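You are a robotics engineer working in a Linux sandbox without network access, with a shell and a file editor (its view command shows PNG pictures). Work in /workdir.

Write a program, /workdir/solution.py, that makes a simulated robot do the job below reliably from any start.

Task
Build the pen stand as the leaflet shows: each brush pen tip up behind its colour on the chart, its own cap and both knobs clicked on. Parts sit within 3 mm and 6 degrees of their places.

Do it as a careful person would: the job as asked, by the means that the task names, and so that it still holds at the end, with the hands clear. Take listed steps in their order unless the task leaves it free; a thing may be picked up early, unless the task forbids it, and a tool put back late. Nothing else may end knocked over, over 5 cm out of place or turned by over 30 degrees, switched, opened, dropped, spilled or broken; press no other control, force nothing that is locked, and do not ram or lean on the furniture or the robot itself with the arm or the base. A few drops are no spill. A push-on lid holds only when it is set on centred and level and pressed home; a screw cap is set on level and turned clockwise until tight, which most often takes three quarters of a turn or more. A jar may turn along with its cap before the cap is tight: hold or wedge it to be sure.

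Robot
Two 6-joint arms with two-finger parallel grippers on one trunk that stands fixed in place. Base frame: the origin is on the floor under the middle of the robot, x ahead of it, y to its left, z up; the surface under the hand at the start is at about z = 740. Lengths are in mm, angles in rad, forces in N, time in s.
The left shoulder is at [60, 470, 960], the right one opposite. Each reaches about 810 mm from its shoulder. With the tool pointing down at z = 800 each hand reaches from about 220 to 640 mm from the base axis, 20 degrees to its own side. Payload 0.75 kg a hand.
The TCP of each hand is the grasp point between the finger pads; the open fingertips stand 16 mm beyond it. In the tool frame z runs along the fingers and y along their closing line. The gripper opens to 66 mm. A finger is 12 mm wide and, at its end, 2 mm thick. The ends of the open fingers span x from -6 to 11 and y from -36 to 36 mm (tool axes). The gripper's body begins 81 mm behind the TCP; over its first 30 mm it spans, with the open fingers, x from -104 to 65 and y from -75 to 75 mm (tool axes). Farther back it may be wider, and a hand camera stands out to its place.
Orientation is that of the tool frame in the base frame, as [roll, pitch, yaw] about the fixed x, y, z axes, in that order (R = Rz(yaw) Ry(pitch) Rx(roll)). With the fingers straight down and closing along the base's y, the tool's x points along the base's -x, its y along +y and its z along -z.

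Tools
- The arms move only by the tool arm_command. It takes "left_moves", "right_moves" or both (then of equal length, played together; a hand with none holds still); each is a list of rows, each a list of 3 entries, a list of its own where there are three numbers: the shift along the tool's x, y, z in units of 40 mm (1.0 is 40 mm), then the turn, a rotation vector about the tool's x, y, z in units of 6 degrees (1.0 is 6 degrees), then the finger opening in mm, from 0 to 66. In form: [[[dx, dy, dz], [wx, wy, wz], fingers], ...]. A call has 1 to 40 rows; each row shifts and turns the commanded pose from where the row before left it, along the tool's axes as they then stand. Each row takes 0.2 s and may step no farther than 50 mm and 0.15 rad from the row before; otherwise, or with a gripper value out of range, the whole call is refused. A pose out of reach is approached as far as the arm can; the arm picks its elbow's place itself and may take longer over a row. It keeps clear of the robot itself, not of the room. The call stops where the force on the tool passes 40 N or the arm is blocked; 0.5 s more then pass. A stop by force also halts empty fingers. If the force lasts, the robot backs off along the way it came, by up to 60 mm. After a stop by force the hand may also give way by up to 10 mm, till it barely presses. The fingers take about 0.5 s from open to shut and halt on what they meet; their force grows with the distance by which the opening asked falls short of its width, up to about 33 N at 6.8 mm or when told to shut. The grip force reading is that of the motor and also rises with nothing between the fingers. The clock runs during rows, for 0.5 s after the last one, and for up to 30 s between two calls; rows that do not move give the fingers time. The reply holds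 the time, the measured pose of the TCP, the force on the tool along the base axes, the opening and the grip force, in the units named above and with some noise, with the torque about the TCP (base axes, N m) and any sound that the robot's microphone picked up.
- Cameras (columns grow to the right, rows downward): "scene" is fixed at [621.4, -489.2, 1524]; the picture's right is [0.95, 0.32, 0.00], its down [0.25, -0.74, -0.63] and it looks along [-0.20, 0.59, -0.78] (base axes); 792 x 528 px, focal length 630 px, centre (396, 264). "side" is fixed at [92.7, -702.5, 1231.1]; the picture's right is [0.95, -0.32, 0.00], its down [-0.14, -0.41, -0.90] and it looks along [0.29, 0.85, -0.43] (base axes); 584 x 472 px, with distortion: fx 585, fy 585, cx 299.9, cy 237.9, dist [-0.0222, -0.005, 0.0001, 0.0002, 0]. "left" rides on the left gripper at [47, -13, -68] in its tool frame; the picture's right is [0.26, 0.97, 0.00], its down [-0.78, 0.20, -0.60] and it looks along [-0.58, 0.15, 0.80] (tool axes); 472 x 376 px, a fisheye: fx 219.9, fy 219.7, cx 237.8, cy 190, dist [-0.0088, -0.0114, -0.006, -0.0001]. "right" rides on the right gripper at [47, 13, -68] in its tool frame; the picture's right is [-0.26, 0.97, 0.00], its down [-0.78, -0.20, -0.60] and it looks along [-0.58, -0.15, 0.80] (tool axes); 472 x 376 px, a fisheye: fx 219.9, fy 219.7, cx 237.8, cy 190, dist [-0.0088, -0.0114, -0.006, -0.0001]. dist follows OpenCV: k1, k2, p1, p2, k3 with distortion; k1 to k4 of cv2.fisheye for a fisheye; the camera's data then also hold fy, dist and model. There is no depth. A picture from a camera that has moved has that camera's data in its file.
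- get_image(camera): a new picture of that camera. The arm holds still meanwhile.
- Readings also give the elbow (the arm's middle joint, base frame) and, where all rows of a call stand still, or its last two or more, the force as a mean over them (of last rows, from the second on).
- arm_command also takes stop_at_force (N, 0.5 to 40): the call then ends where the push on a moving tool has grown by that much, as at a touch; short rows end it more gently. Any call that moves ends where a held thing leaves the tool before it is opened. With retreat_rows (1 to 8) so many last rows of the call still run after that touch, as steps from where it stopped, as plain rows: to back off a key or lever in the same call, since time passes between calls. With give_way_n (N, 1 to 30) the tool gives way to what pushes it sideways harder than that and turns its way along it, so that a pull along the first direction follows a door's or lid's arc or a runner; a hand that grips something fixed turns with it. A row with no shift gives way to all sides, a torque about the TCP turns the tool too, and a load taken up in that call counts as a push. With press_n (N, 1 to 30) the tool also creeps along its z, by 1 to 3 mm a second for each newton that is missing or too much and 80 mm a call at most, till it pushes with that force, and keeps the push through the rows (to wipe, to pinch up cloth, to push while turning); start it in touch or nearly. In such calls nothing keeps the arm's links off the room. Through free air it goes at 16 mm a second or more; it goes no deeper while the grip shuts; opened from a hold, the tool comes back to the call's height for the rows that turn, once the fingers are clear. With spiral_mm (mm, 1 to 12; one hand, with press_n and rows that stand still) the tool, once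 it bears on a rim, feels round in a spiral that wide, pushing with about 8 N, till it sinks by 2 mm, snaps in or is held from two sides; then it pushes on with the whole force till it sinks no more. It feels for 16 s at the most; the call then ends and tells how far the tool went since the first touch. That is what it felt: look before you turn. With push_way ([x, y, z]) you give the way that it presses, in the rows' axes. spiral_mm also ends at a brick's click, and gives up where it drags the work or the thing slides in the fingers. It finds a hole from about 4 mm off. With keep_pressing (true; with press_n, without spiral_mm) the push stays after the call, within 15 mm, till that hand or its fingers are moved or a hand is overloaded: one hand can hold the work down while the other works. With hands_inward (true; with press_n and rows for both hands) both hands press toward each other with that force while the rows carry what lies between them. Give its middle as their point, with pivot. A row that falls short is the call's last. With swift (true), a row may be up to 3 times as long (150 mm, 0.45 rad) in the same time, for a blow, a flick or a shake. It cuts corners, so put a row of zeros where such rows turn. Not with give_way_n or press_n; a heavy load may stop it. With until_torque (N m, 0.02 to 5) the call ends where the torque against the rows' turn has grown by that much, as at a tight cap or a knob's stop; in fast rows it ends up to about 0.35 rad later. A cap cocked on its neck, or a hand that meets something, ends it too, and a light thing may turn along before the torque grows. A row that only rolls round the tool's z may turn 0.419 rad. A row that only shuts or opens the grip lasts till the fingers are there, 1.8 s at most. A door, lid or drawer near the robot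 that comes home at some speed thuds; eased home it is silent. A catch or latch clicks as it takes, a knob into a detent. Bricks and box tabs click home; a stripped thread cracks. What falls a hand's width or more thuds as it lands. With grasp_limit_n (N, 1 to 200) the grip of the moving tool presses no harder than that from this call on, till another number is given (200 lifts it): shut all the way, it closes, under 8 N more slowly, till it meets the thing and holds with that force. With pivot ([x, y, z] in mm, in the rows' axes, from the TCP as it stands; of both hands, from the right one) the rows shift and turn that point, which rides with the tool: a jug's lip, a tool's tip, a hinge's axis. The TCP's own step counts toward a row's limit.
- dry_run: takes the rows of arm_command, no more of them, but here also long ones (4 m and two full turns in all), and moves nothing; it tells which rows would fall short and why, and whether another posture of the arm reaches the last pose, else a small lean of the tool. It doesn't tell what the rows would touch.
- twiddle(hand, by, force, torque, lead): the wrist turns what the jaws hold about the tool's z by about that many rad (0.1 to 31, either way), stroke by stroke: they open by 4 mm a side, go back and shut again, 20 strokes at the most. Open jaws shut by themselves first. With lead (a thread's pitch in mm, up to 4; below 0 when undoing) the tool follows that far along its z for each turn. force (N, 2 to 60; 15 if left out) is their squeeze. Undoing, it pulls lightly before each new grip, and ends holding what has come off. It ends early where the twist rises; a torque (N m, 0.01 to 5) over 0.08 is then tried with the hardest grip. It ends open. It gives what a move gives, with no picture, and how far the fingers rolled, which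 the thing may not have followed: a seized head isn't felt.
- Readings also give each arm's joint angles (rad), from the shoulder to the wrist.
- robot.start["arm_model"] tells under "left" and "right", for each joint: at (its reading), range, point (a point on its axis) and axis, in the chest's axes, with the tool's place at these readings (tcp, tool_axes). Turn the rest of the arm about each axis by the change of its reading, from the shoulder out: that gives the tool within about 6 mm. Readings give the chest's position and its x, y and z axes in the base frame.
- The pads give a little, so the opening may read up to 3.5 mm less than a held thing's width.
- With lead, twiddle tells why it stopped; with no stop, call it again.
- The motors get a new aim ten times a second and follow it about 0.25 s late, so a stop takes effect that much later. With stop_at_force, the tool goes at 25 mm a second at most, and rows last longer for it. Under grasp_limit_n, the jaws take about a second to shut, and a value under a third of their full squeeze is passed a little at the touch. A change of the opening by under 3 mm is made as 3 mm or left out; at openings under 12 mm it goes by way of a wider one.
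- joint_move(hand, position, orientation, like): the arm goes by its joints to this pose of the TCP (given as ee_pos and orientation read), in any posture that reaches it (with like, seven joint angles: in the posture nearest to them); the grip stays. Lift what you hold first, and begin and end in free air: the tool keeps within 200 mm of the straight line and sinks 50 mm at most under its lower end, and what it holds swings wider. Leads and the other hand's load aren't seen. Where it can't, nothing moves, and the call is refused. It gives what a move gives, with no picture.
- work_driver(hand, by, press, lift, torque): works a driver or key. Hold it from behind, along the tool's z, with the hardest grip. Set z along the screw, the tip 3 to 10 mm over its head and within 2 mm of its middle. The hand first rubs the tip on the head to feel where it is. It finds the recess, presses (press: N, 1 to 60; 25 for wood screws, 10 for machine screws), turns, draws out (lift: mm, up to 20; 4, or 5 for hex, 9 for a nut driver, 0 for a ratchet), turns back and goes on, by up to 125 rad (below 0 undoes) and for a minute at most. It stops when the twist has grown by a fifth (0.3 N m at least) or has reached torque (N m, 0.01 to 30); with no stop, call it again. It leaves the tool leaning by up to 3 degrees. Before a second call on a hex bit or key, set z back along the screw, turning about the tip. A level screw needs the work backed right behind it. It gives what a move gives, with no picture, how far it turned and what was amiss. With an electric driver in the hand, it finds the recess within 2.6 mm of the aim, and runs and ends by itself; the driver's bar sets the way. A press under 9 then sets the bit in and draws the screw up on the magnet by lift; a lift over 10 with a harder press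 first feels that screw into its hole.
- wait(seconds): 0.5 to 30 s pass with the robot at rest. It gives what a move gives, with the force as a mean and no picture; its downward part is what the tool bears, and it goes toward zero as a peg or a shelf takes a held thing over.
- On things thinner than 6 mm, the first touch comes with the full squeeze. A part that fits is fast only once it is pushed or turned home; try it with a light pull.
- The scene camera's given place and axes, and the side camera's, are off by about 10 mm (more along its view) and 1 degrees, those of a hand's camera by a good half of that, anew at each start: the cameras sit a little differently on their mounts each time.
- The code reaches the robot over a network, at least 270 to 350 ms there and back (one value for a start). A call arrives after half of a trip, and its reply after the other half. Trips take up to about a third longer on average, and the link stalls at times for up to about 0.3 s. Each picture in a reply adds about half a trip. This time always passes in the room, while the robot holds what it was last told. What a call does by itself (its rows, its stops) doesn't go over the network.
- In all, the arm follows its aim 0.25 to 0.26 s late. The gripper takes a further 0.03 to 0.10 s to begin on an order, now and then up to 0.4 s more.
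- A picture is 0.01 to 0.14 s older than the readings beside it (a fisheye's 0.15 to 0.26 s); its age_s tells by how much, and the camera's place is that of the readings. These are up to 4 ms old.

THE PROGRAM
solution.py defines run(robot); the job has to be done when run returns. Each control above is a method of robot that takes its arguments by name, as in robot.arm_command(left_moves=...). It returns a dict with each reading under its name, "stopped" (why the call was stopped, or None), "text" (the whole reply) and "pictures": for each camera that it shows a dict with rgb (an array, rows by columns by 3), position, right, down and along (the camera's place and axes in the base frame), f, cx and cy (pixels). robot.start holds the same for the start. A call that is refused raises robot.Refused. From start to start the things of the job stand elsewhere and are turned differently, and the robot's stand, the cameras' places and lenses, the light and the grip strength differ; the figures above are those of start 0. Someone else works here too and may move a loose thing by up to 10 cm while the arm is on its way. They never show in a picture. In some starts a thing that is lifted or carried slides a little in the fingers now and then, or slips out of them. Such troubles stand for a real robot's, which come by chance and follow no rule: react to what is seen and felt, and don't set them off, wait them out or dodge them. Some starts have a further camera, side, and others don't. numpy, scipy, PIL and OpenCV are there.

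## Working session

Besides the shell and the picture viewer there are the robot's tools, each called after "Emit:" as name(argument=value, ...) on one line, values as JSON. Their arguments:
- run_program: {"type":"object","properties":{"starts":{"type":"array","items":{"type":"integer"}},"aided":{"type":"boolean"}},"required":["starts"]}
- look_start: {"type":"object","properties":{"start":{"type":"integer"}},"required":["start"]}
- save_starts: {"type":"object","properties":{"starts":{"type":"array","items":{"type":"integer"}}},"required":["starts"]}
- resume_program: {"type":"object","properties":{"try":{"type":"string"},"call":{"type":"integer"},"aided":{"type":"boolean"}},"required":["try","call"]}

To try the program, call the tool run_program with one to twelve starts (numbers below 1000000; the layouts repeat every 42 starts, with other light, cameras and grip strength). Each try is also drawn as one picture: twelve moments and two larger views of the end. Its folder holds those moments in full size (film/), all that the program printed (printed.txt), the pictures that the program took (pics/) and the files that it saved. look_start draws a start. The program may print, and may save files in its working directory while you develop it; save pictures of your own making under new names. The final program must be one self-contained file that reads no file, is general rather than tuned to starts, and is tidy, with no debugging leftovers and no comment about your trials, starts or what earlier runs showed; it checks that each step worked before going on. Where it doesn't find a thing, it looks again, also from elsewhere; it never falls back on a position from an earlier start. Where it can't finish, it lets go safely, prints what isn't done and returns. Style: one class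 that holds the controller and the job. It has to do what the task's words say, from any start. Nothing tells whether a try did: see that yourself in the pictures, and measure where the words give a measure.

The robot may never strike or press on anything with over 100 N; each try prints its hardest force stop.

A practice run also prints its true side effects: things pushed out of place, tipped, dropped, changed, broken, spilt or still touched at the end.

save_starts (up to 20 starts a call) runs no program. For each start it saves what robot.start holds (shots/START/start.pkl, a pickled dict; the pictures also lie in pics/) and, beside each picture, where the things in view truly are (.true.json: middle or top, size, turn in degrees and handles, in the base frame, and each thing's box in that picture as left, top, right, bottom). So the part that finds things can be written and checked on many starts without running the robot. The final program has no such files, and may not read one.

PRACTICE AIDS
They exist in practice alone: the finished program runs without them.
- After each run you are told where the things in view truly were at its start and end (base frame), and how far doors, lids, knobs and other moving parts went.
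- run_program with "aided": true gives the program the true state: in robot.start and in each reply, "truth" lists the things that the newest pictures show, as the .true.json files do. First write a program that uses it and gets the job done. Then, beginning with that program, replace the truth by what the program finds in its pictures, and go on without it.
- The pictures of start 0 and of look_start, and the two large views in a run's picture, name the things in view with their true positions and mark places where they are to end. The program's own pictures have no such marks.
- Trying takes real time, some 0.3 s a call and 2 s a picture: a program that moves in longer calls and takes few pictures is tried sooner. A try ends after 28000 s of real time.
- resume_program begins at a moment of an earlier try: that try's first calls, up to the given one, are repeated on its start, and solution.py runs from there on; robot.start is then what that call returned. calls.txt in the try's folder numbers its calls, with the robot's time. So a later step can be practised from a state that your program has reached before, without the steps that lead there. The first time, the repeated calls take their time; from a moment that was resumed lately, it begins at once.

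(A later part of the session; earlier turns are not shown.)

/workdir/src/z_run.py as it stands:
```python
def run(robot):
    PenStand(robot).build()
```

Emit:
run_program(starts=[27,14,24,9], aided=true)

```text
start 27: the program ran to its end; ended at 457 s after 241 calls; force stops 1, the hardest at 41 N; side effects: pen chart is still touched; picture: runs/019_start27/film.png
truly, at the start (base frame, mm): pen stand foot middle [462.0, 62.0, 752.0], turned -89.0 degrees; pillar middle [557.0, 8.0, 776.0], turned 56.0 degrees; pillar middle [500.0, -156.0, 776.0], turned -175.0 degrees; pen deck middle [363.0, -146.0, 756.0], turned -95.0 degrees; colour chart middle [559.0, 221.0, 765.0], turned -93.0 degrees; red brush pen middle [305.0, 132.0, 759.0], turned -85.0 degrees; orange brush pen middle [296.0, 240.0, 759.0], turned -85.0 degrees; yellow brush pen middle [312.0, 59.0, 759.0], turned -85.0 degrees; green brush pen middle [299.0, 204.0, 759.0], turned -85.0 degrees; blue brush pen middle [293.0, 274.0, 759.0], turned -85.0 degrees; purple brush pen middle [309.0, 95.0, 759.0], turned -85.0 degrees; pink brush pen middle [302.0, 167.0, 759.0], turned -85.0 degrees; pillar knob middle [488.0, -225.0, 765.0], turned -85.0 degrees; pillar knob middle [494.0, -285.0, 765.0], turned -85.0 degrees; red brush pen cap middle [250.0, -84.0, 768.0], turned -83.0 degrees; orange brush pen cap middle [265.0, -203.0, 768.0], turned -83.0 degrees
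truly, at the end (base frame, mm): pen stand foot middle [447.0, 59.0, 752.0], turned -86.0 degrees; pillar middle [445.0, 189.0, 787.0], turned 128.0 degrees; pillar middle [465.0, -71.0, 787.0], turned -164.0 degrees; pen deck middle [455.0, 59.0, 808.0], turned -86.0 degrees; colour chart middle [465.0, 83.0, 843.0], turned -85.0 degrees; red brush pen middle [305.0, 132.0, 759.0], turned -85.0 degrees; orange brush pen middle [296.0, 240.0, 759.0], turned -85.0 degrees; yellow brush pen middle [312.0, 59.0, 759.0], turned -85.0 degrees; green brush pen middle [299.0, 204.0, 759.0], turned -85.0 degrees; blue brush pen middle [293.0, 274.0, 759.0], turned -85.0 degrees; purple brush pen middle [309.0, 95.0, 759.0], turned -85.0 degrees; pink brush pen middle [302.0, 167.0, 759.0], turned -85.0 degrees; pillar knob middle [445.0, 189.0, 821.0], turned -1.0 degrees; pillar knob middle [465.0, -71.0, 821.0], turned -108.0 degrees; red brush pen cap middle [250.0, -84.0, 768.0], turned -83.0 degrees; orange brush pen cap middle [265.0, -203.0, 768.0], turned -83.0 degrees
62 the pillar does not go in
239 the foot is not where it should be
Traceback (most recent call last):
  File "/workdir/dev/core.py", line 1694, in install
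    self.put(part, hold)
    ~~~~~~~~^^^^^^^^^^^^
  File "/workdir/dev/core.py", line 1514, in put
    self.track(hand, *self.landmarks())
    ~~~~~~~~~~^^^^^^^^^^^^^^^^^^^^^^^^^
  File "/workdir/dev/core.py", line 1460, in track
    raise Lost(self.foot)
core.Lost: the foot is not where it should be

During handling of the above exception, another exception occurred:

Traceback (most recent call last):
  File "/workdir/dev/exp.py", line 51, in install
    super().install(part,place); s.log('=== done',part.name,round(s.reading['time']))
    ~~~~~~~~~~~~~~~^^^^^^^^^^^^
  File "/workdir/dev/core.py", line 1705, in install
    self.recover(trouble)
    ~~~~~~~~~~~~^^^^^^^^^
  File "/workdir/dev/core.py", line 1670, in recover
    raise Trouble("foot moved")
core.Trouble: foot moved
calls 241 real 455 robot 369

start 14: the program ran to its end; ended at 450 s after 243 calls; force stops 0; side effects: pen chart is still touched; picture: runs/019_start14/film.png
truly, at the start (base frame, mm): pen stand foot middle [460.0, 50.0, 752.0], turned -86.0 degrees; pillar middle [586.0, -296.0, 776.0], turned 69.0 degrees; pillar middle [620.0, -235.0, 776.0], turned 2.0 degrees; pen deck middle [354.0, -121.0, 756.0], turned -92.0 degrees; colour chart middle [587.0, 294.0, 765.0], turned -82.0 degrees; red brush pen middle [300.0, 176.0, 759.0], turned -95.0 degrees; orange brush pen middle [309.0, 284.0, 759.0], turned -95.0 degrees; yellow brush pen middle [293.0, 104.0, 759.0], turned -95.0 degrees; green brush pen middle [306.0, 248.0, 759.0], turned -95.0 degrees; blue brush pen middle [312.0, 319.0, 759.0], turned -95.0 degrees; purple brush pen middle [296.0, 139.0, 759.0], turned -95.0 degrees; pink brush pen middle [303.0, 211.0, 759.0], turned -95.0 degrees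; pillar knob middle [454.0, -157.0, 765.0], turned -82.0 degrees; pillar knob middle [462.0, -217.0, 765.0], turned -82.0 degrees; red brush pen cap middle [258.0, -114.0, 768.0], turned -86.0 degrees; orange brush pen cap middle [282.0, -229.0, 758.0], turned 173.0 degrees
truly, at the end (base frame, mm): pen stand foot middle [445.0, 45.0, 752.0], turned -83.0 degrees; pillar middle [468.0, -83.0, 787.0], turned 129.0 degrees; pillar middle [437.0, 175.0, 787.0], turned 41.0 degrees; pen deck middle [452.0, 46.0, 808.0], turned -83.0 degrees; colour chart middle [461.0, 70.0, 841.0], turned -83.0 degrees; red brush pen middle [300.0, 176.0, 759.0], turned -95.0 degrees; orange brush pen middle [309.0, 284.0, 759.0], turned -95.0 degrees; yellow brush pen middle [293.0, 104.0, 759.0], turned -95.0 degrees; green brush pen middle [306.0, 248.0, 759.0], turned -95.0 degrees; blue brush pen middle [312.0, 319.0, 759.0], turned -95.0 degrees; purple brush pen middle [296.0, 139.0, 759.0], turned -95.0 degrees; pink brush pen middle [303.0, 211.0, 759.0], turned -95.0 degrees; pillar knob middle [437.0, 175.0, 821.0], turned -14.0 degrees; pillar knob middle [468.0, -83.0, 821.0], turned -147.0 degrees; red brush pen cap middle [258.0, -114.0, 768.0], turned -86.0 degrees; orange brush pen cap middle [282.0, -229.0, 758.0], turned 173.0 degrees
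241 the foot is not where it should be
Traceback (most recent call last):
  File "/workdir/dev/core.py", line 1694, in install
    self.put(part, hold)
    ~~~~~~~~^^^^^^^^^^^^
  File "/workdir/dev/core.py", line 1514, in put
    self.track(hand, *self.landmarks())
    ~~~~~~~~~~^^^^^^^^^^^^^^^^^^^^^^^^^
  File "/workdir/dev/core.py", line 1460, in track
    raise Lost(self.foot)
core.Lost: the foot is not where it should be

During handling of the above exception, another exception occurred:

Traceback (most recent call last):
  File "/workdir/dev/exp.py", line 51, in install
    super().install(part,place); s.log('=== done',part.name,round(s.reading['time']))
    ~~~~~~~~~~~~~~~^^^^^^^^^^^^
  File "/workdir/dev/core.py", line 1705, in install
    self.recover(trouble)
    ~~~~~~~~~~~~^^^^^^^^^
  File "/workdir/dev/core.py", line 1670, in recover
    raise Trouble("foot moved")
core.Trouble: foot moved
calls 243 real 461 robot 370

start 24: the program ran to its end; ended at 502 s after 301 calls; force stops 0; side effects: pen knob1 is still touched; picture: runs/019_start24/film.png
truly, at the start (base frame, mm): pen stand foot middle [561.0, 92.0, 752.0], turned -94.0 degrees; pillar middle [453.0, -312.0, 776.0], turned -96.0 degrees; pillar middle [640.0, 87.0, 776.0], turned -150.0 degrees; pen deck middle [462.0, -89.0, 756.0], turned -89.0 degrees; colour chart middle [662.0, 269.0, 765.0], turned -91.0 degrees; red brush pen middle [415.0, 176.0, 759.0], turned -100.0 degrees; orange brush pen middle [434.0, 282.0, 759.0], turned -100.0 degrees; yellow brush pen middle [401.0, 104.0, 759.0], turned -100.0 degrees; green brush pen middle [428.0, 247.0, 759.0], turned -100.0 degrees; blue brush pen middle [440.0, 317.0, 759.0], turned -100.0 degrees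; purple brush pen middle [408.0, 140.0, 759.0], turned -100.0 degrees; pink brush pen middle [421.0, 210.0, 759.0], turned -100.0 degrees; pillar knob middle [596.0, -143.0, 765.0], turned -120.0 degrees; pillar knob middle [566.0, -195.0, 765.0], turned -120.0 degrees; red brush pen cap middle [381.0, -74.0, 768.0], turned -89.0 degrees; orange brush pen cap middle [383.0, -194.0, 768.0], turned -89.0 degrees
truly, at the end (base frame, mm): pen stand foot middle [561.0, 92.0, 752.0], turned -94.0 degrees; pillar middle [559.0, -38.0, 787.0], turned -153.0 degrees; pillar middle [579.0, 221.0, 787.0], turned -86.0 degrees; pen deck middle [569.0, 91.0, 808.0], turned -94.0 degrees; colour chart middle [662.0, 269.0, 765.0], turned -91.0 degrees; red brush pen middle [415.0, 176.0, 759.0], turned -100.0 degrees; orange brush pen middle [434.0, 282.0, 759.0], turned -100.0 degrees; yellow brush pen middle [401.0, 104.0, 759.0], turned -100.0 degrees; green brush pen middle [428.0, 247.0, 759.0], turned -100.0 degrees; blue brush pen middle [440.0, 317.0, 759.0], turned -100.0 degrees; purple brush pen middle [408.0, 140.0, 759.0], turned -100.0 degrees; pink brush pen middle [421.0, 210.0, 759.0], turned -100.0 degrees; pillar knob middle [579.0, 221.0, 821.0], turned -146.0 degrees; pillar knob middle [560.0, -37.0, 868.0], turned -156.0 degrees; red brush pen cap middle [381.0, -74.0, 768.0], turned -89.0 degrees; orange brush pen cap middle [383.0, -194.0, 768.0], turned -89.0 degrees
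196 the knob does not go home
209 the knob does not go home
225 the knob does not go home
236 the knob does not go home
251 the knob does not go home
264 the knob does not go home
278 the knob does not go home
289 the knob does not go home
300 the knob does not go home
Traceback (most recent call last):
  File "/workdir/dev/exp.py", line 77, in main
    for p,T in ps.todo[k:upto]: ps.install(p,T)
                                ~~~~~~~~~~^^^^^
  File "/workdir/dev/exp.py", line 51, in install
    super().install(part,place); s.log('=== done',part.name,round(s.reading['time']))
    ~~~~~~~~~~~~~~~^^^^^^^^^^^^
  File "/workdir/dev/core.py", line 1706, in install
    raise Trouble(f"the {part.name} is not in its place")
core.Trouble: the knob is not in its place
calls 301 real 514 robot 431

start 9: the program ran to its end; ended at 260 s after 119 calls; force stops 0; side effects: none; picture: runs/019_start9/film.png
truly, at the start (base frame, mm): pen stand foot middle [513.0, -28.0, 752.0], turned -86.0 degrees; pillar middle [651.0, 16.0, 776.0], turned 105.0 degrees; pillar middle [539.0, -440.0, 749.0], turned 154.0 degrees; pen deck middle [407.0, -211.0, 756.0], turned -97.0 degrees; colour chart middle [622.0, 164.0, 765.0], turned -101.0 degrees; red brush pen middle [374.0, 139.0, 759.0], turned -96.0 degrees; orange brush pen middle [386.0, 247.0, 759.0], turned -96.0 degrees; yellow brush pen middle [367.0, 67.0, 759.0], turned -96.0 degrees; green brush pen middle [382.0, 211.0, 759.0], turned -96.0 degrees; blue brush pen middle [389.0, 282.0, 759.0], turned -96.0 degrees; purple brush pen middle [371.0, 103.0, 759.0], turned -96.0 degrees; pink brush pen middle [378.0, 174.0, 759.0], turned -96.0 degrees; pillar knob middle [526.0, -280.0, 765.0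], turned -118.0 degrees; pillar knob middle [498.0, -333.0, 765.0], turned -118.0 degrees; red brush pen cap middle [304.0, -160.0, 768.0], turned -95.0 degrees; orange brush pen cap middle [276.0, -271.0, 758.0], turned -77.0 degrees
truly, at the end (base frame, mm): pen stand foot middle [513.0, -28.0, 752.0], turned -86.0 degrees; pillar middle [515.0, 35.0, 786.0], turned -13.0 degrees; pillar middle [539.0, -440.0, 749.0], turned 154.0 degrees; pen deck middle [407.0, -211.0, 756.0], turned -97.0 degrees; colour chart middle [622.0, 164.0, 765.0], turned -101.0 degrees; red brush pen middle [374.0, 139.0, 759.0], turned -96.0 degrees; orange brush pen middle [386.0, 247.0, 759.0], turned -96.0 degrees; yellow brush pen middle [367.0, 67.0, 759.0], turned -96.0 degrees; green brush pen middle [382.0, 211.0, 759.0], turned -96.0 degrees; blue brush pen middle [389.0, 282.0, 759.0], turned -96.0 degrees; purple brush pen middle [371.0, 103.0, 759.0], turned -96.0 degrees; pink brush pen middle [378.0, 174.0, 759.0], turned -96.0 degrees; pillar knob middle [526.0, -280.0, 765.0], turned -118.0 degrees; pillar knob middle [498.0, -333.0, 765.0], turned -118.0 degrees; red brush pen cap middle [304.0, -160.0, 768.0], turned -95.0 degrees; orange brush pen cap middle [276.0, -271.0, 758.0], turned -77.0 degrees
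49 the pillar is not where it should be
77 the pillar does not go in
94 the pillar does not go home
111 the pillar is not where it should be
118 no grip takes the pillar to its place
119 no grip takes the pillar to its place
119 no grip takes the pillar to its place
119 no grip takes the pillar to its place
Traceback (most recent call last):
  File "/workdir/dev/exp.py", line 77, in main
    for p,T in ps.todo[k:upto]: ps.install(p,T)
                                ~~~~~~~~~~^^^^^
  File "/workdir/dev/exp.py", line 51, in install
    super().install(part,place); s.log('=== done',part.name,round(s.reading['time']))
    ~~~~~~~~~~~~~~~^^^^^^^^^^^^
  File "/workdir/dev/core.py", line 1706, in install
    raise Trouble(f"the {part.name} is not in its place")
core.Trouble: the pillar is not in its place
calls 119 real 247 robot 187
```

```bash
cd /workdir; ls; ls src dev runs; wc -l src/*; cat solution.py; cat build.py
```

```text
__pycache__
build.py
dev
pics
runs
shots
solution.py
src
start0
util.py
v
dev:
__pycache__
calls.py
core.py
dbg.py
exp.py
findtest.py
fit1.py
fit2.py
fit3.py
fit4.py
foot.pkl
handover.txt
ins.py
kin.py
looks.py
off.py
plantest.py
plot.py
stiff.py
tap.py

runs:
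004_start0
005_start0
005_start42
006_start0
007_start0
008_start0
008_start11
008_start3
008_start9
009_start14
009_start19
009_start24
009_start27
009_start3
009_start30
009_start5
009_start9
010_start0
010_start14
010_start27
011_start0
011_start14
012_start14
012_start27
013_start0
014_start0
014_start14
014_start27
015_start27
016_start27
017_start19
017_start27
017_start5
018_start19
018_start24
018_start27
018_start5
019_start14
019_start24
019_start27
019_start9

src:
a_geometry.py
b_shapes.py
c_pictures.py
d_filter.py
e_motion.py
f_find.py
g_plan.py
h_work.py
i_job.py
z_run.py
  193 src/a_geometry.py
  314 src/b_shapes.py
  160 src/c_pictures.py
  236 src/d_filter.py
  207 src/e_motion.py
  156 src/f_find.py
  128 src/g_plan.py
  201 src/h_work.py
  130 src/i_job.py
    2 src/z_run.py
 1727 total
import sys; sys.path[:0]=['/workdir/dev']
from exp import *
def run(robot): main(robot,upto=8)
import glob,sys
s=''.join(open(f).read() for f in sorted(glob.glob('/workdir/src/[a-y]_*.py')))
s=s.rstrip('\n')+'\n\n\n'+open('/workdir/src/z_run.py').read()
open('/workdir/dev/core.py','w').write(s)
if len(sys.argv)>1: open('/workdir/solution.py','w').write(s)
print(len(s.splitlines()),'lines')
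```

```bash
cd /workdir; cat src/a_geometry.py src/b_shapes.py
```

```text
"""Builds the pen stand with two arms, guided by the two hand cameras.

Models of the parts are fitted to the edges in the pictures. One Kalman filter
holds the places of all parts along with the errors of the joints and of the
camera mounts, so the robot calibrates itself while it works. Lengths are in mm,
poses are 4 x 4 matrices, and a small motion is a shift followed by a rotation
vector, both in the axes of the thing that moves.
"""
from functools import lru_cache
from itertools import product
from types import SimpleNamespace

import cv2
import numpy as np
from numpy import radians
from numpy.linalg import inv, norm
from scipy.linalg import block_diag
from scipy.spatial import ConvexHull
from scipy.spatial.transform import Rotation

TABLE = 740.0
HANDS = ("left", "right")
OTHER = {"left": "right", "right": "left"}
SIDE = {"left": -1.0, "right": 1.0}
OPEN = 66.0


class Record(SimpleNamespace):
    """A bag of values that equals only itself."""
    __eq__, __ne__, __hash__ = object.__eq__, object.__ne__, object.__hash__


class Trouble(Exception):
    """A step did not work out."""


class Lost(Trouble):
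    """A part is not where it was thought to be."""

    def __init__(self, part):
        super().__init__(f"the {part.name} is not where it should be")
        self.part = part


# ---------------------------------------------------------------- poses

def frame(axes=np.eye(3), origin=(0, 0, 0)):
    pose = np.eye(4)
    pose[:3, :3], pose[:3, 3] = axes, origin
    return pose


def shift(x=0.0, y=0.0, z=0.0):
    return frame(origin=(x, y, z))


def turn(axis, angle):
    i, j = {"x": (1, 2), "y": (2, 0), "z": (0, 1)}[axis]
    pose = np.eye(4)
    pose[i, i] = pose[j, j] = np.cos(angle)
    pose[j, i], pose[i, j] = np.sin(angle), -np.sin(angle)
    return pose


def motion(step):
    return frame(cv2.Rodrigues(np.array(step[3:], float))[0], step[:3])


def between(a, b):
    """The motion that takes pose a to pose b."""
    step = inv(a) @ b
    return np.r_[step[:3, 3], Rotation.from_matrix(step[:3, :3]).as_rotvec()]


def adjoint(pose):
    """Carries a small motion from the axes of a pose to those it is given in."""
    x, y, z = pose[:3, 3]
    out = block_diag(pose[:3, :3], pose[:3, :3])
    out[:3, 3:] = np.array([[0, -z, y], [z, 0, -x], [-y, x, 0]]) @ pose[:3, :3]
    return out


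def apply(pose, points):
    return np.asarray(points) @ pose[:3, :3].T + pose[:3, 3]


def unit(vectors):
    return vectors / (norm(vectors, axis=-1, keepdims=True) + 1e-12)


def spread(mm, degrees):
    """Standard deviations of a pose, one or three for the shift and for the turn."""
    return np.r_[np.ones(3) * mm, np.ones(3) * radians(degrees)]


# ---------------------------------------------------------------- the arms

UPPER_ARM, FOREARM, WRIST_TO_TCP, ELBOW_BEND = 305.9, 300.0, 199.7, 0.197
LOWEST = np.array([-3.0, -1.75, 0.1, -2.9, 0.25, -2.9])
HIGHEST = np.array([3.0, 1.19, 3.0, 2.9, 2.1, 2.9])
REACH = 596.0
STIFFNESS = 1000 * np.array([280, 280, 220, 120, 140, 100])  # N mm per rad


def shoulder(hand):
    return np.array([60.0, -470.0 * SIDE[hand], 960.0])


def links(hand, q):
    """The frames at the six joints, and the tool's pose."""
    side = SIDE[hand]
    steps = (shift(*shoulder(hand)) @ turn("z", side * q[0]),
             turn("y", q[1] + ELBOW_BEND),
             shift(z=UPPER_ARM) @ turn("y", q[2] - ELBOW_BEND),
             shift(z=FOREARM) @ turn("z", side * q[3]),
             turn("y", q[4]), turn("z", side * q[5]), shift(z=WRIST_TO_TCP))
    frames = [steps[0]]
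    for step in steps[1:]:
        frames.append(frames[-1] @ step)
    return frames


def forward(hand, q):
    return links(hand, q)[-1]


def jacobian(hand, q):
    """The tool's small motion for a turn of each joint."""
    *joints, tool = links(hand, q)
    up, across = np.array([0, 0, 0, 0, 0, SIDE[hand]]), np.array([0, 0, 0, 0, 1, 0])
    back = inv(tool)
    return np.array([adjoint(back @ joint) @ axis for joint, axis in
                     zip(joints, (up, across, across, up, across, up))]).T


def inverse(hand, tool, reach=REACH):
    """Joint angles for a pose of the tool, or None if there are none."""
    side = SIDE[hand]
    x, y, z = wrist = tool[:3, 3] - WRIST_TO_TCP * tool[:3, 2] - shoulder(hand)
    span = norm(wrist)
    if not 170 < span < reach:
        return None
    heading, pitch = np.arctan2(y, x), np.arctan2(np.hypot(x, y), z)
    excess = UPPER_ARM ** 2 - FOREARM ** 2
    upper = pitch - np.arccos((span ** 2 + excess) / (2 * UPPER_ARM * span)) - ELBOW_BEND
    lower = pitch + np.arccos((span ** 2 - excess) / (2 * FOREARM * span))
    m = (turn("z", heading) @ turn("y", lower)).T @ tool
    q = np.array([side * heading, upper, lower - upper, side * np.arctan2(m[1, 2], m[0, 2]),
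                  np.arccos(np.clip(m[2, 2], -1, 1)), side * np.arctan2(m[2, 1], -m[2, 0])])
    slack = 0.1 * (reach > REACH)
    return q if (q > LOWEST - slack).all() and (q < HIGHEST + slack).all() else None


def approach(hand, q, tool):
    """Joint angles near q that bring the tool to a pose near its own, as far as they can."""
    weights = 1 / spread(1, 0.5)
    for _ in range(4):
        slopes = jacobian(hand, q) * weights[:, None]
        wanted = between(forward(hand, q), tool) * weights
        step = np.linalg.solve(slopes.T @ slopes + 30 * np.eye(6), slopes.T @ wanted)
        q = q + np.clip(step, -0.1, 0.1)
        q[2] = max(q[2], ELBOW_BEND + 0.15)
    return q


def play(hand, q):
    """Where the joints come to rest from their aim after turning forward, and backward."""
    frames = links(hand, q)
    load = np.hypot(*(np.mean([frames[k][:2, 3] for k in (2, 3, 6)], 0) - shoulder(hand)[:2]))
    sag = radians([0, load / 340 - 0.6, 0, 0, 0.15, 0])
    friction = radians([0.12, load / 690 + 0.22, 0.36, 0.12, 0.15, 0.12])
    return np.array([sag - friction, sag + friction])


def pointing(heading, lean, roll=0.0):
    """The tool leaning from straight down toward a heading, all in degrees."""
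    return (turn("z", radians(heading)) @ turn("y", radians(180 - lean))
            @ turn("z", radians(roll)))


def rest_posture(hand):
    return inverse(hand, shift(340, -330 * SIDE[hand], 1000) @ pointing(0, 10))


def subdivided(hand, a, b, pace):
    """Postures from after a up to b, no farther apart than one row may step."""
    probes = [forward(hand, q) for q in np.linspace(a, b, 5)]
    steps = np.array([between(*pair) for pair in zip(probes, probes[1:])])
    count = max(4 * norm(steps[:, :3], axis=1).max() / pace, abs(b - a).max() / 0.18,
                4 * norm(steps[:, 3:], axis=1).max() / 0.125)
    return np.linspace(a, b, int(count) + 2)[1:]


# ---------------------------------------------------------------- materials

COLOURS = ("red", "orange", "yellow", "green", "blue", "purple", "pink")
PAINT = {"red": (215, 45, 40), "orange": (240, 135, 40), "yellow": (240, 215, 55),
         "green": (60, 165, 65), "blue": (40, 100, 205), "purple": (130, 55, 185),
         "pink": (240, 125, 185)}

# For each material, the mix of red, green and blue that drops across its outline.
TINT = {name: unit(np.array(rgb) - np.mean(rgb)) for name, rgb in PAINT.items()}
TINT.update(cream=np.array([0.5, 0.4, 0.1]), tan=np.array([0.7, 0.0, -0.9]),
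            white=np.array([0.0, 0.3, 0.7]), black=np.array([-1.0, -0.2, 0.5]),
            dark=np.array([-0.5, -0.3, -0.2]))
# Other materials are also told by any change of colour, as shade may darken them.
BY_TINT_ALONE = ("cream", "dark")

# Least and greatest hue in degrees and least and greatest saturation: first as the
# material is, then as it comes out where the picture is overexposed.
HUES = {"red": ((-9, 8, 0.5, 1), (-15, 12, 0.35, 1)),
        "orange": ((19, 35, 0.65, 1), (24, 60, 0.35, 1)),
        "yellow": ((45, 64, 0.5, 1), (52, 72, 0.25, 1)),
        "green": ((105, 145, 0.35, 1), (105, 150, 0.3, 1)),
        "blue": ((205, 232, 0.45, 1), (190, 230, 0.35, 1)),
        "purple": ((255, 288, 0.35, 1), (255, 292, 0.3, 1)),
        "pink": ((308, 340, 0.25, 0.6), (295, 340, 0.14, 0.6)),
        "tan": ((27, 44, 0.33, 0.62), (32, 65, 0.16, 0.55)),
        "brown": ((10, 27, 0.25, 0.62), (15, 30, 0.2, 0.4))}


# ---------------------------------------------------------------- shapes

def oblong(x0, x1, y0, y1, z):
    return np.array([(x0, y0, z), (x1, y0, z), (x1, y1, z), (x0, y1, z)], float)


def ring(radius, z, count=10):
    angles = np.arange(count) * 2 * np.pi / count
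    return np.c_[radius * np.cos(angles), radius * np.sin(angles), np.full(count, z)]


def block(x0, x1, y0, y1, z0, z1):
    return oblong(x0, x1, y0, y1, z0), oblong(x0, x1, y0, y1, z1)


def drum(radius, z0, z1, top_radius=None):
    return ring(1.03 * radius, z0), ring(1.03 * (top_radius or radius), z1)


def solid(*pieces, pitch=7.0):
    """Convex pieces, each between two polygons, as planes and as points on their edges."""
    planes, cloud = [], []
    for low, high in pieces:
        planes.append(np.unique(ConvexHull(np.r_[low, high]).equations.round(4), axis=0))
        for a, b in zip(np.r_[low, low, high],
                        np.r_[high, np.roll(low, 1, 0), np.roll(high, 1, 0)]):
            cloud.append(np.linspace(a, b, int(norm(b - a) / pitch) + 1, endpoint=False))
    return Record(planes=planes, cloud=np.unique(np.vstack(cloud), axis=0))


def gather(posed):
    """Joins (solid, pose) pairs into one solid with its planes in one table."""
    planes, cloud = [], []
    for body, pose in posed:
        back = inv(pose)
        planes += [piece @ back for piece in body.planes]
        cloud.append(apply(pose, body.cloud))
    return Record(planes=planes, cloud=np.vstack(cloud), table=np.vstack(planes),
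                  starts=np.cumsum([0] + [len(piece) for piece in planes[:-1]]))


def distance(points, body):
    """How far each point at least lies from a gathered solid; below 0 inside."""
    heights = np.float32(body.table) @ np.float32(np.c_[points, np.ones(len(points))].T)
    ends = np.r_[body.starts[1:], len(heights)]
    return np.min([heights[a:b].max(0) for a, b in zip(body.starts, ends)], 0)


def hidden(eye, points, body):
    """Which points a gathered solid hides from the eye."""
    rays = points - eye
    rays *= 1 - 2.5 / norm(rays, axis=1, keepdims=True)
    height = (body.table @ np.r_[eye, 1])[:, None]
    slope = body.table[:, :3] @ rays.T + 1e-9
    crossing = -height / slope
    enter = np.maximum.reduceat(np.where(slope < 0, crossing, 0), body.starts)
    leave = np.minimum.reduceat(np.where(slope > 0, crossing, 1), body.starts)
    return (np.maximum(enter, 0) < np.minimum(leave, 1)).any(0)


def line(a, b, outward, material, pitch=2.5):
    """Samples of an edge: points, tangents, the way out of the material, the material."""
    a, b = np.array(a, float), np.array(b, float)
    count = int(np.clip(norm(b - a) / pitch, 1, 36))
    points = a + (b - a) * (np.arange(count)[:, None] + 0.5) / count
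    return points, np.tile(unit(b - a), (count, 1)), np.tile(outward, (count, 1)), material


def hole(x, y, z, radius):
    inward = -ring(1, 0, 16)
    return (x, y, z) - radius * inward, np.cross((0, 0, 1), inward), inward, "cream"


def turned_edges(profile, eye):
    """What shows of a turned part: its outline and the borders of its colours."""
    faces = [(np.array(a[:2], float), np.array(b[:2], float), a[2])
             for a, b in zip(profile, profile[1:])]
    around, up = ring(1, 0, 24), np.array([0.0, 0, 1])
    ways = [unit(b - a) for a, b, _ in faces]
    seen = [way[1] * (around @ eye - a[0]) - way[0] * (eye[2] - a[1]) > 0
            for way, (a, _, _) in zip(ways, faces)]
    edges = []
    for k, (a, b, material) in enumerate(faces):
        dr, dz = ways[k]
        cosine = (a[0] + dr * (eye[2] - a[1]) / max(dz, 1e-6)) / np.hypot(*eye[:2])
        if abs(cosine) < 1 and norm(b - a) > 3:
            for angle in np.arctan2(eye[1], eye[0]) + np.arccos(cosine) * np.array([-1, 1]):
                out = np.array([np.cos(angle), np.sin(angle), 0])
                edges.append(line(a[0] * out + a[1] * up, b[0] * out + b[1] * up,
                                  dz * out - dr * up, material, 2.0))
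        for step, (radius, z) in ((-1, a), (1, b)):
            if radius > 2:
                j = k + step
                convex = step * (dr * ways[j][1] - dz * ways[j][0]) > 0
                border = material in COLOURS and faces[j][2] != material
                out = around[seen[k] & np.where(seen[j], border, convex)]
                edges.append((radius * out + z * up, np.cross(up, out),
                              step * (dr * out + dz * up), material))
    return edges


def turned(profile, *pieces, **more):
    """A round part. Its profile lists (radius, height, material up to the next entry)."""
    return Record(edges=lambda eye: turned_edges(profile, eye), solid=solid(*pieces),
                  round=True, **more)


def plate(length, width, low, high, material, marks, **more):
    """A flat part, seen by the outline of its top and by the marks on that."""
    corners = oblong(-length / 2, length / 2, -width / 2, width / 2, high)

    def edges(eye):
        found = list(marks)
        for a, b in zip(corners, np.roll(corners, -1, 0)):
            way = unit(b - a)
            out = np.cross(way, (0, 0, 1))
            found.append(line(a + 5 * way, b - 5 * way, out,
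                              "cream" if out @ (eye - a) > 0 else material, 5.0))
        return found if eye[2] > high + 10 else []

    body = solid(block(-length / 2, length / 2, -width / 2, width / 2, low, high))
    return Record(edges=edges, solid=body, round=False, **more)


def chart_edges(eye):
    y = 1.5 * np.sign(eye[1])
    found = [line((-109, -y, 40), (109, -y, 40), (0, -y, 1), "cream", 5.0),
             line((-109, y, 0), (109, y, 0), (0, 0, -1), "cream", 5.0)]
    found += [line((x, y, 3), (x, y, 37), (x, 0, 0), "cream") for x in (-112, 112)]
    for x, colour in zip(PEN_X, COLOURS if y < 0 else ()):
        for s in (-1, 1):
            found += [line((x - 9, y, 26 + 9 * s), (x + 9, y, 26 + 9 * s), (0, 0, s), colour, 4),
                      line((x + 12 * s, y, 20), (x + 12 * s, y, 32), (s, 0, 0), colour, 4)]
    return found


def spots(material, weight, points):
    """Points that tell a part by showing a material (weight above 0) or not showing it."""
    return material, weight, np.array(points, float)


def grips(width, places, leans, depths=(4, 10)):
    """Poses of the tool on a part: at places (x, z, cost), leaning from its upright."""
    return [Record(pose=shift(x, 0, z) @ pointing(0, lean, roll) @ shift(-2.5, 0, -depth),
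                   width=width, slack=0, cost=cost + 0.05 * depth + (lean / 75) ** 2 + roll / 400)
            for (x, z, cost), lean, roll, depth in product(places, leans, (0, 180), depths)]


def nudges(height):
    """Poses of the tool with the lowest corner of its shut fingertips on top of a part."""
    return [Record(pose=shift(z=height) @ pointing(0, lean, roll) @ shift(-corner, 0, -15),
                   width=0, slack=0, cost=(lean / 50) ** 2 + roll / 400)
            for lean in range(10, 80, 10) for roll, corner in ((0, 7), (180, 0))]


def column(z0, z1, count=4):
    return np.linspace((0, 0, z0), (0, 0, z1), count)


def sleeve(radius, z0, z1):
    return np.vstack([ring(radius, z, 4) for z in np.linspace(z0, z1, 3)])


# The foot's frame lies in the middle of its top: x along the holes, the slot toward -y.
PEN_X = 32.0 * np.arange(-3, 4)
PILLAR_X = (-130.0, 130.0)
ROW_Y, SLOT_Y = 8.0, -26.0
HOLE_DEPTH, DECK_Z, DECK_THICKNESS = 12.0, 40.0, 8.0
LYING = turn("y", np.pi / 2)

FOOT = plate(
    294, 76, -24, 0, "cream",
    [hole(x, ROW_Y, 0, 7.5) for x in PEN_X] + [hole(x, ROW_Y, 0, 5) for x in PILLAR_X]
    + [line((-110, SLOT_Y + 1.8 * s, 0), (110, SLOT_Y + 1.8 * s, 0), (0, -s, 0), "cream", 8)
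       for s in (-1, 1)],
    spots=[spots("cream", 1, [(x, y, 0) for x in 32 * np.arange(-3.5, 4) for y in (-12, 8, 30)]
                 + [(x, y, 0) for x in (-141, 141) for y in (-28, -10, 28)]),
           spots("cream", -0.5, [(x, ROW_Y, 0) for x in (*PEN_X, *PILLAR_X)]),
           spots("cream", -0.5, [(x, y, 0) for x in (-154, 154) for y in (-25, 0, 25)]
                 + [(x, y, 0) for x in PEN_X for y in (-45, 45)])],
    rests=[shift(z=24)], rack=None)
DECK = plate(
    290, 32, 0, 8, "tan",
    [hole(x, 0, 8, 7.6) for x in PEN_X] + [hole(x, 0, 8, 4.4) for x in PILLAR_X],
    spots=[spots("tan", 1, [(x, y, 8) for x in (*32 * np.arange(-3.5, 4), -140, 140)
                            for y in (-10, 0, 10)]),
           spots("tan", -0.5, [(x, y, 8) for x in PEN_X for y in (-26, 26)]),
           spots("tan", -0.5, [(x, 0, 8) for x in (*PEN_X, -154, 154, -160, 160)])],
    rests=[shift(z=12)], entry=19.5, rims=[19.5], snap=0,
    rack=solid(block(-82, -68, -25, 25, -12, 0), block(68, 82, -25, 25, -12, 0),
               block(-68, 68, -8, 8, -12, 0)),
    grips=grips(32, [(x, 4, (x / 70) ** 2) for x in (0, -25, 25, -50, 50, -102, 102)],
                range(-54, 55, 9), (4, 9)))
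CHART = Record(
    edges=chart_edges, solid=solid(block(-112, 112, -1.5, 1.5, 0, 40)), round=False,
    spots=[spots(colour, 1 / 7, [(x + dx, -1.5, 26) for dx in (-6, 0, 6)])
           for x, colour in zip(PEN_X, COLOURS)],
    rests=[shift(z=5)], entry=6, rims=[6], snap=0,
    rack=solid(block(-119, 119, -17, 17, -5, 11)),
    grips=grips(3, [(x, 35, (x / 90) ** 2) for x in (0, -35, 35, -70, 70, -100, 100)],
                range(-48, 49, 8), (9,)))
PILLAR = turned(
    [(0, 0, "tan"), (4.6, 0, "tan"), (4.6, 12, "tan"), (9, 12, "tan"), (9, 52, "tan"),
     (4, 52, "tan"), (4, 69.5, "tan"), (2.5, 71.5, "tan"), (0, 71.5, None)],
    drum(4.6, 0, 12), drum(9, 12, 52), drum(4, 52, 71.5),
    spots=[spots("tan", 1, column(14, 62, 5)), spots("tan", -1, sleeve(19, 16, 60))],
    rests=[shift(), shift(z=9) @ LYING], entry=12, rims=[12], snap=0, rack=None,
    grips=grips(18, [(0, 36, 0), (0, 45, 0.4)], (0, 15, 27, 38, 48, 56, 64, 76, 90))
    + grips(8, [(0, 63, 12)], (38, 48, 56, 64, 72)))
KNOB = turned(
    [(0, 0, "black"), (9.5, 0, "black"), (9.5, 13, "black"), (8.4, 16, "black"),
     (5.5, 18, "black"), (0, 18, None)], drum(9.5, 0, 18),
    spots=[spots("black", 1, np.r_[ring(5, 6, 4), ring(4, 12, 4)]),
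           spots("black", -1, ring(18, 9, 8)), spots("brown", 0.4, ring(19, 0, 8))],
    rests=[shift(z=16), shift(), shift(z=9.5) @ LYING], entry=12, rims=[11], snap=3,
    rack=None, nudges=nudges(18),
    grips=grips(19, [(0, 9, 0)], (0, 15, 25, 35, 43, 50), (7, 10)))
PEN = {colour: turned(
    [(0, 0, colour), (6, 0, colour), (7, 1, colour), (7, 13, "white"), (7, 85, colour),
     (7, 112, "white"), (5.8, 112, "white"), (5.8, 119, "white"), (2.5, 128, colour),
     (0.5, 137, colour), (0, 137, None)], drum(7, 0, 112), drum(5.8, 112, 137, 1.5),
    spots=[spots(colour, 0.6, column(89, 108)), spots(colour, 0.4, column(4, 9, 2)),
           spots(colour, -0.6, column(25, 73)), spots(colour, -0.4, sleeve(15, 90, 108))],
    rests=[shift(z=18.5) @ LYING, shift(z=7) @ LYING], entry=60, rims=[60, 12], snap=0,
    rack=solid(block(12.5, 18.5, -22, 22, 10, 106), block(2, 18.5, -22, 22, 14, 23),
               block(2, 18.5, -22, 22, 93, 102)),
    grips=grips(14, [(0, 33, 0.3), (0, 56, 0), (0, 80, 0.2), (0, 100, 0)],
                (20, 33, 45, 53, 60, 68, 78, 90, 105, 120), (7, 11))) for colour in COLOURS}
CAP = {colour: turned(
    [(0, 0, colour), (8.5, 0, colour), (8.5, 36, colour), (0, 36, None)], drum(8.5, 0, 36),
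    spots=[spots(colour, 1, column(5, 31)), spots(colour, -0.6, sleeve(17, 6, 30)),
           spots(colour, -0.4, [(0, 0, -12), (0, 0, 48)])],
    rests=[shift(z=10), shift(), shift(z=18.5) @ LYING, shift(z=8.5) @ LYING], entry=25, rims=[],
    snap=5, rack=None, nudges=nudges(36),
    grips=grips(17, [(0, 24, 0), (0, 30, 0.2)], (0, 15, 27, 38, 48, 56, 64, 76, 90), (6, 10)))
    for colour in COLOURS}
PEG = solid(block(-20, 20, -21, 21, 0, 10), drum(5.5, 10, 23))
KNOB_RACK = solid(block(-27, 87, -57, 57, -16, 0))
# The chart is let go halfway in and leaning off the deck, which leaves room for a finger.
CHART_ENTRY = shift(z=HOLE_DEPTH) @ turn("x", radians(3)) @ shift(z=-6)


@lru_cache(maxsize=None)
def gripper(opening, whole=True, fingers=True):
    """The solid of a hand in its tool frame, with or without its body and its fingers."""
    sections = [oblong(-1.5, 8.5, 0, 2, 15), oblong(-18, 17.6, 4, 21.7, -30),
                oblong(-30, 28, 7, 34, -62)]
    pieces = []
    for side in (-1, 1):
        cuts = [(section + (0, opening / 2, 0)) * (1, side, 1) for section in sections]
        pieces += zip(cuts, cuts[1:])
    reach = opening / 2 + 34
    body = (block(-30, 27, -reach, reach, -80, -62), block(-37, 32, -75, 75, -110, -79),
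            block(-110, -37, -28, 28, -140, -92), block(32, 63, -28, 28, -105, -70),
            block(-40, 35, -38, 38, -225, -110))
    return solid(*pieces * fingers, *body * whole, pitch=10.0 if whole else 4.0)


def finger_edges(opening):
    """The sharp edges of a hand's own fingers, as its camera sees them."""
    found = []
    for side in (-1, 1):
        def at(x, y, z):
            return x, side * (opening / 2 + y), z
        found += [line(at(8.7, 2.3, 14), at(16.5, 19.5, -25), (0, side, 0), "dark", 1.5),
                  line(at(-1.8, -0.07, 13.6), at(-21.3, 5.47, -40), (0, -side, 0), "dark", 2),
                  line(at(-0.5, -0.15, 14.65), at(7.5, -0.06, 14.87), (0, -side, 0), "dark", 1)]
    return found


def clearance(body, pose, scene):
    """The gap between a gathered solid at a pose and a gathered scene with the table."""
    cloud = apply(pose, body.cloud)
    low, high = cloud.min(0) - 30, cloud.max(0) + 30
    near = scene.cloud[((scene.cloud > low) & (scene.cloud < high)).all(1)]
    gap = min(cloud[:, 2].min() - TABLE, distance(cloud, scene).min())
    return min(gap, distance(apply(inv(pose), near), body).min(initial=30))


def resting_error(shape, pose, mm, degrees):
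    """How far a part that rests on something may be off a pose, in its own axes."""
    if pose[2, 2] > 0.8:
        return spread((mm, mm, 1.5), (1, 1, 0 if shape.round else degrees / 2))
    return spread((2, 1.5 * mm, mm), (1.5 * degrees, 2, 0))
```

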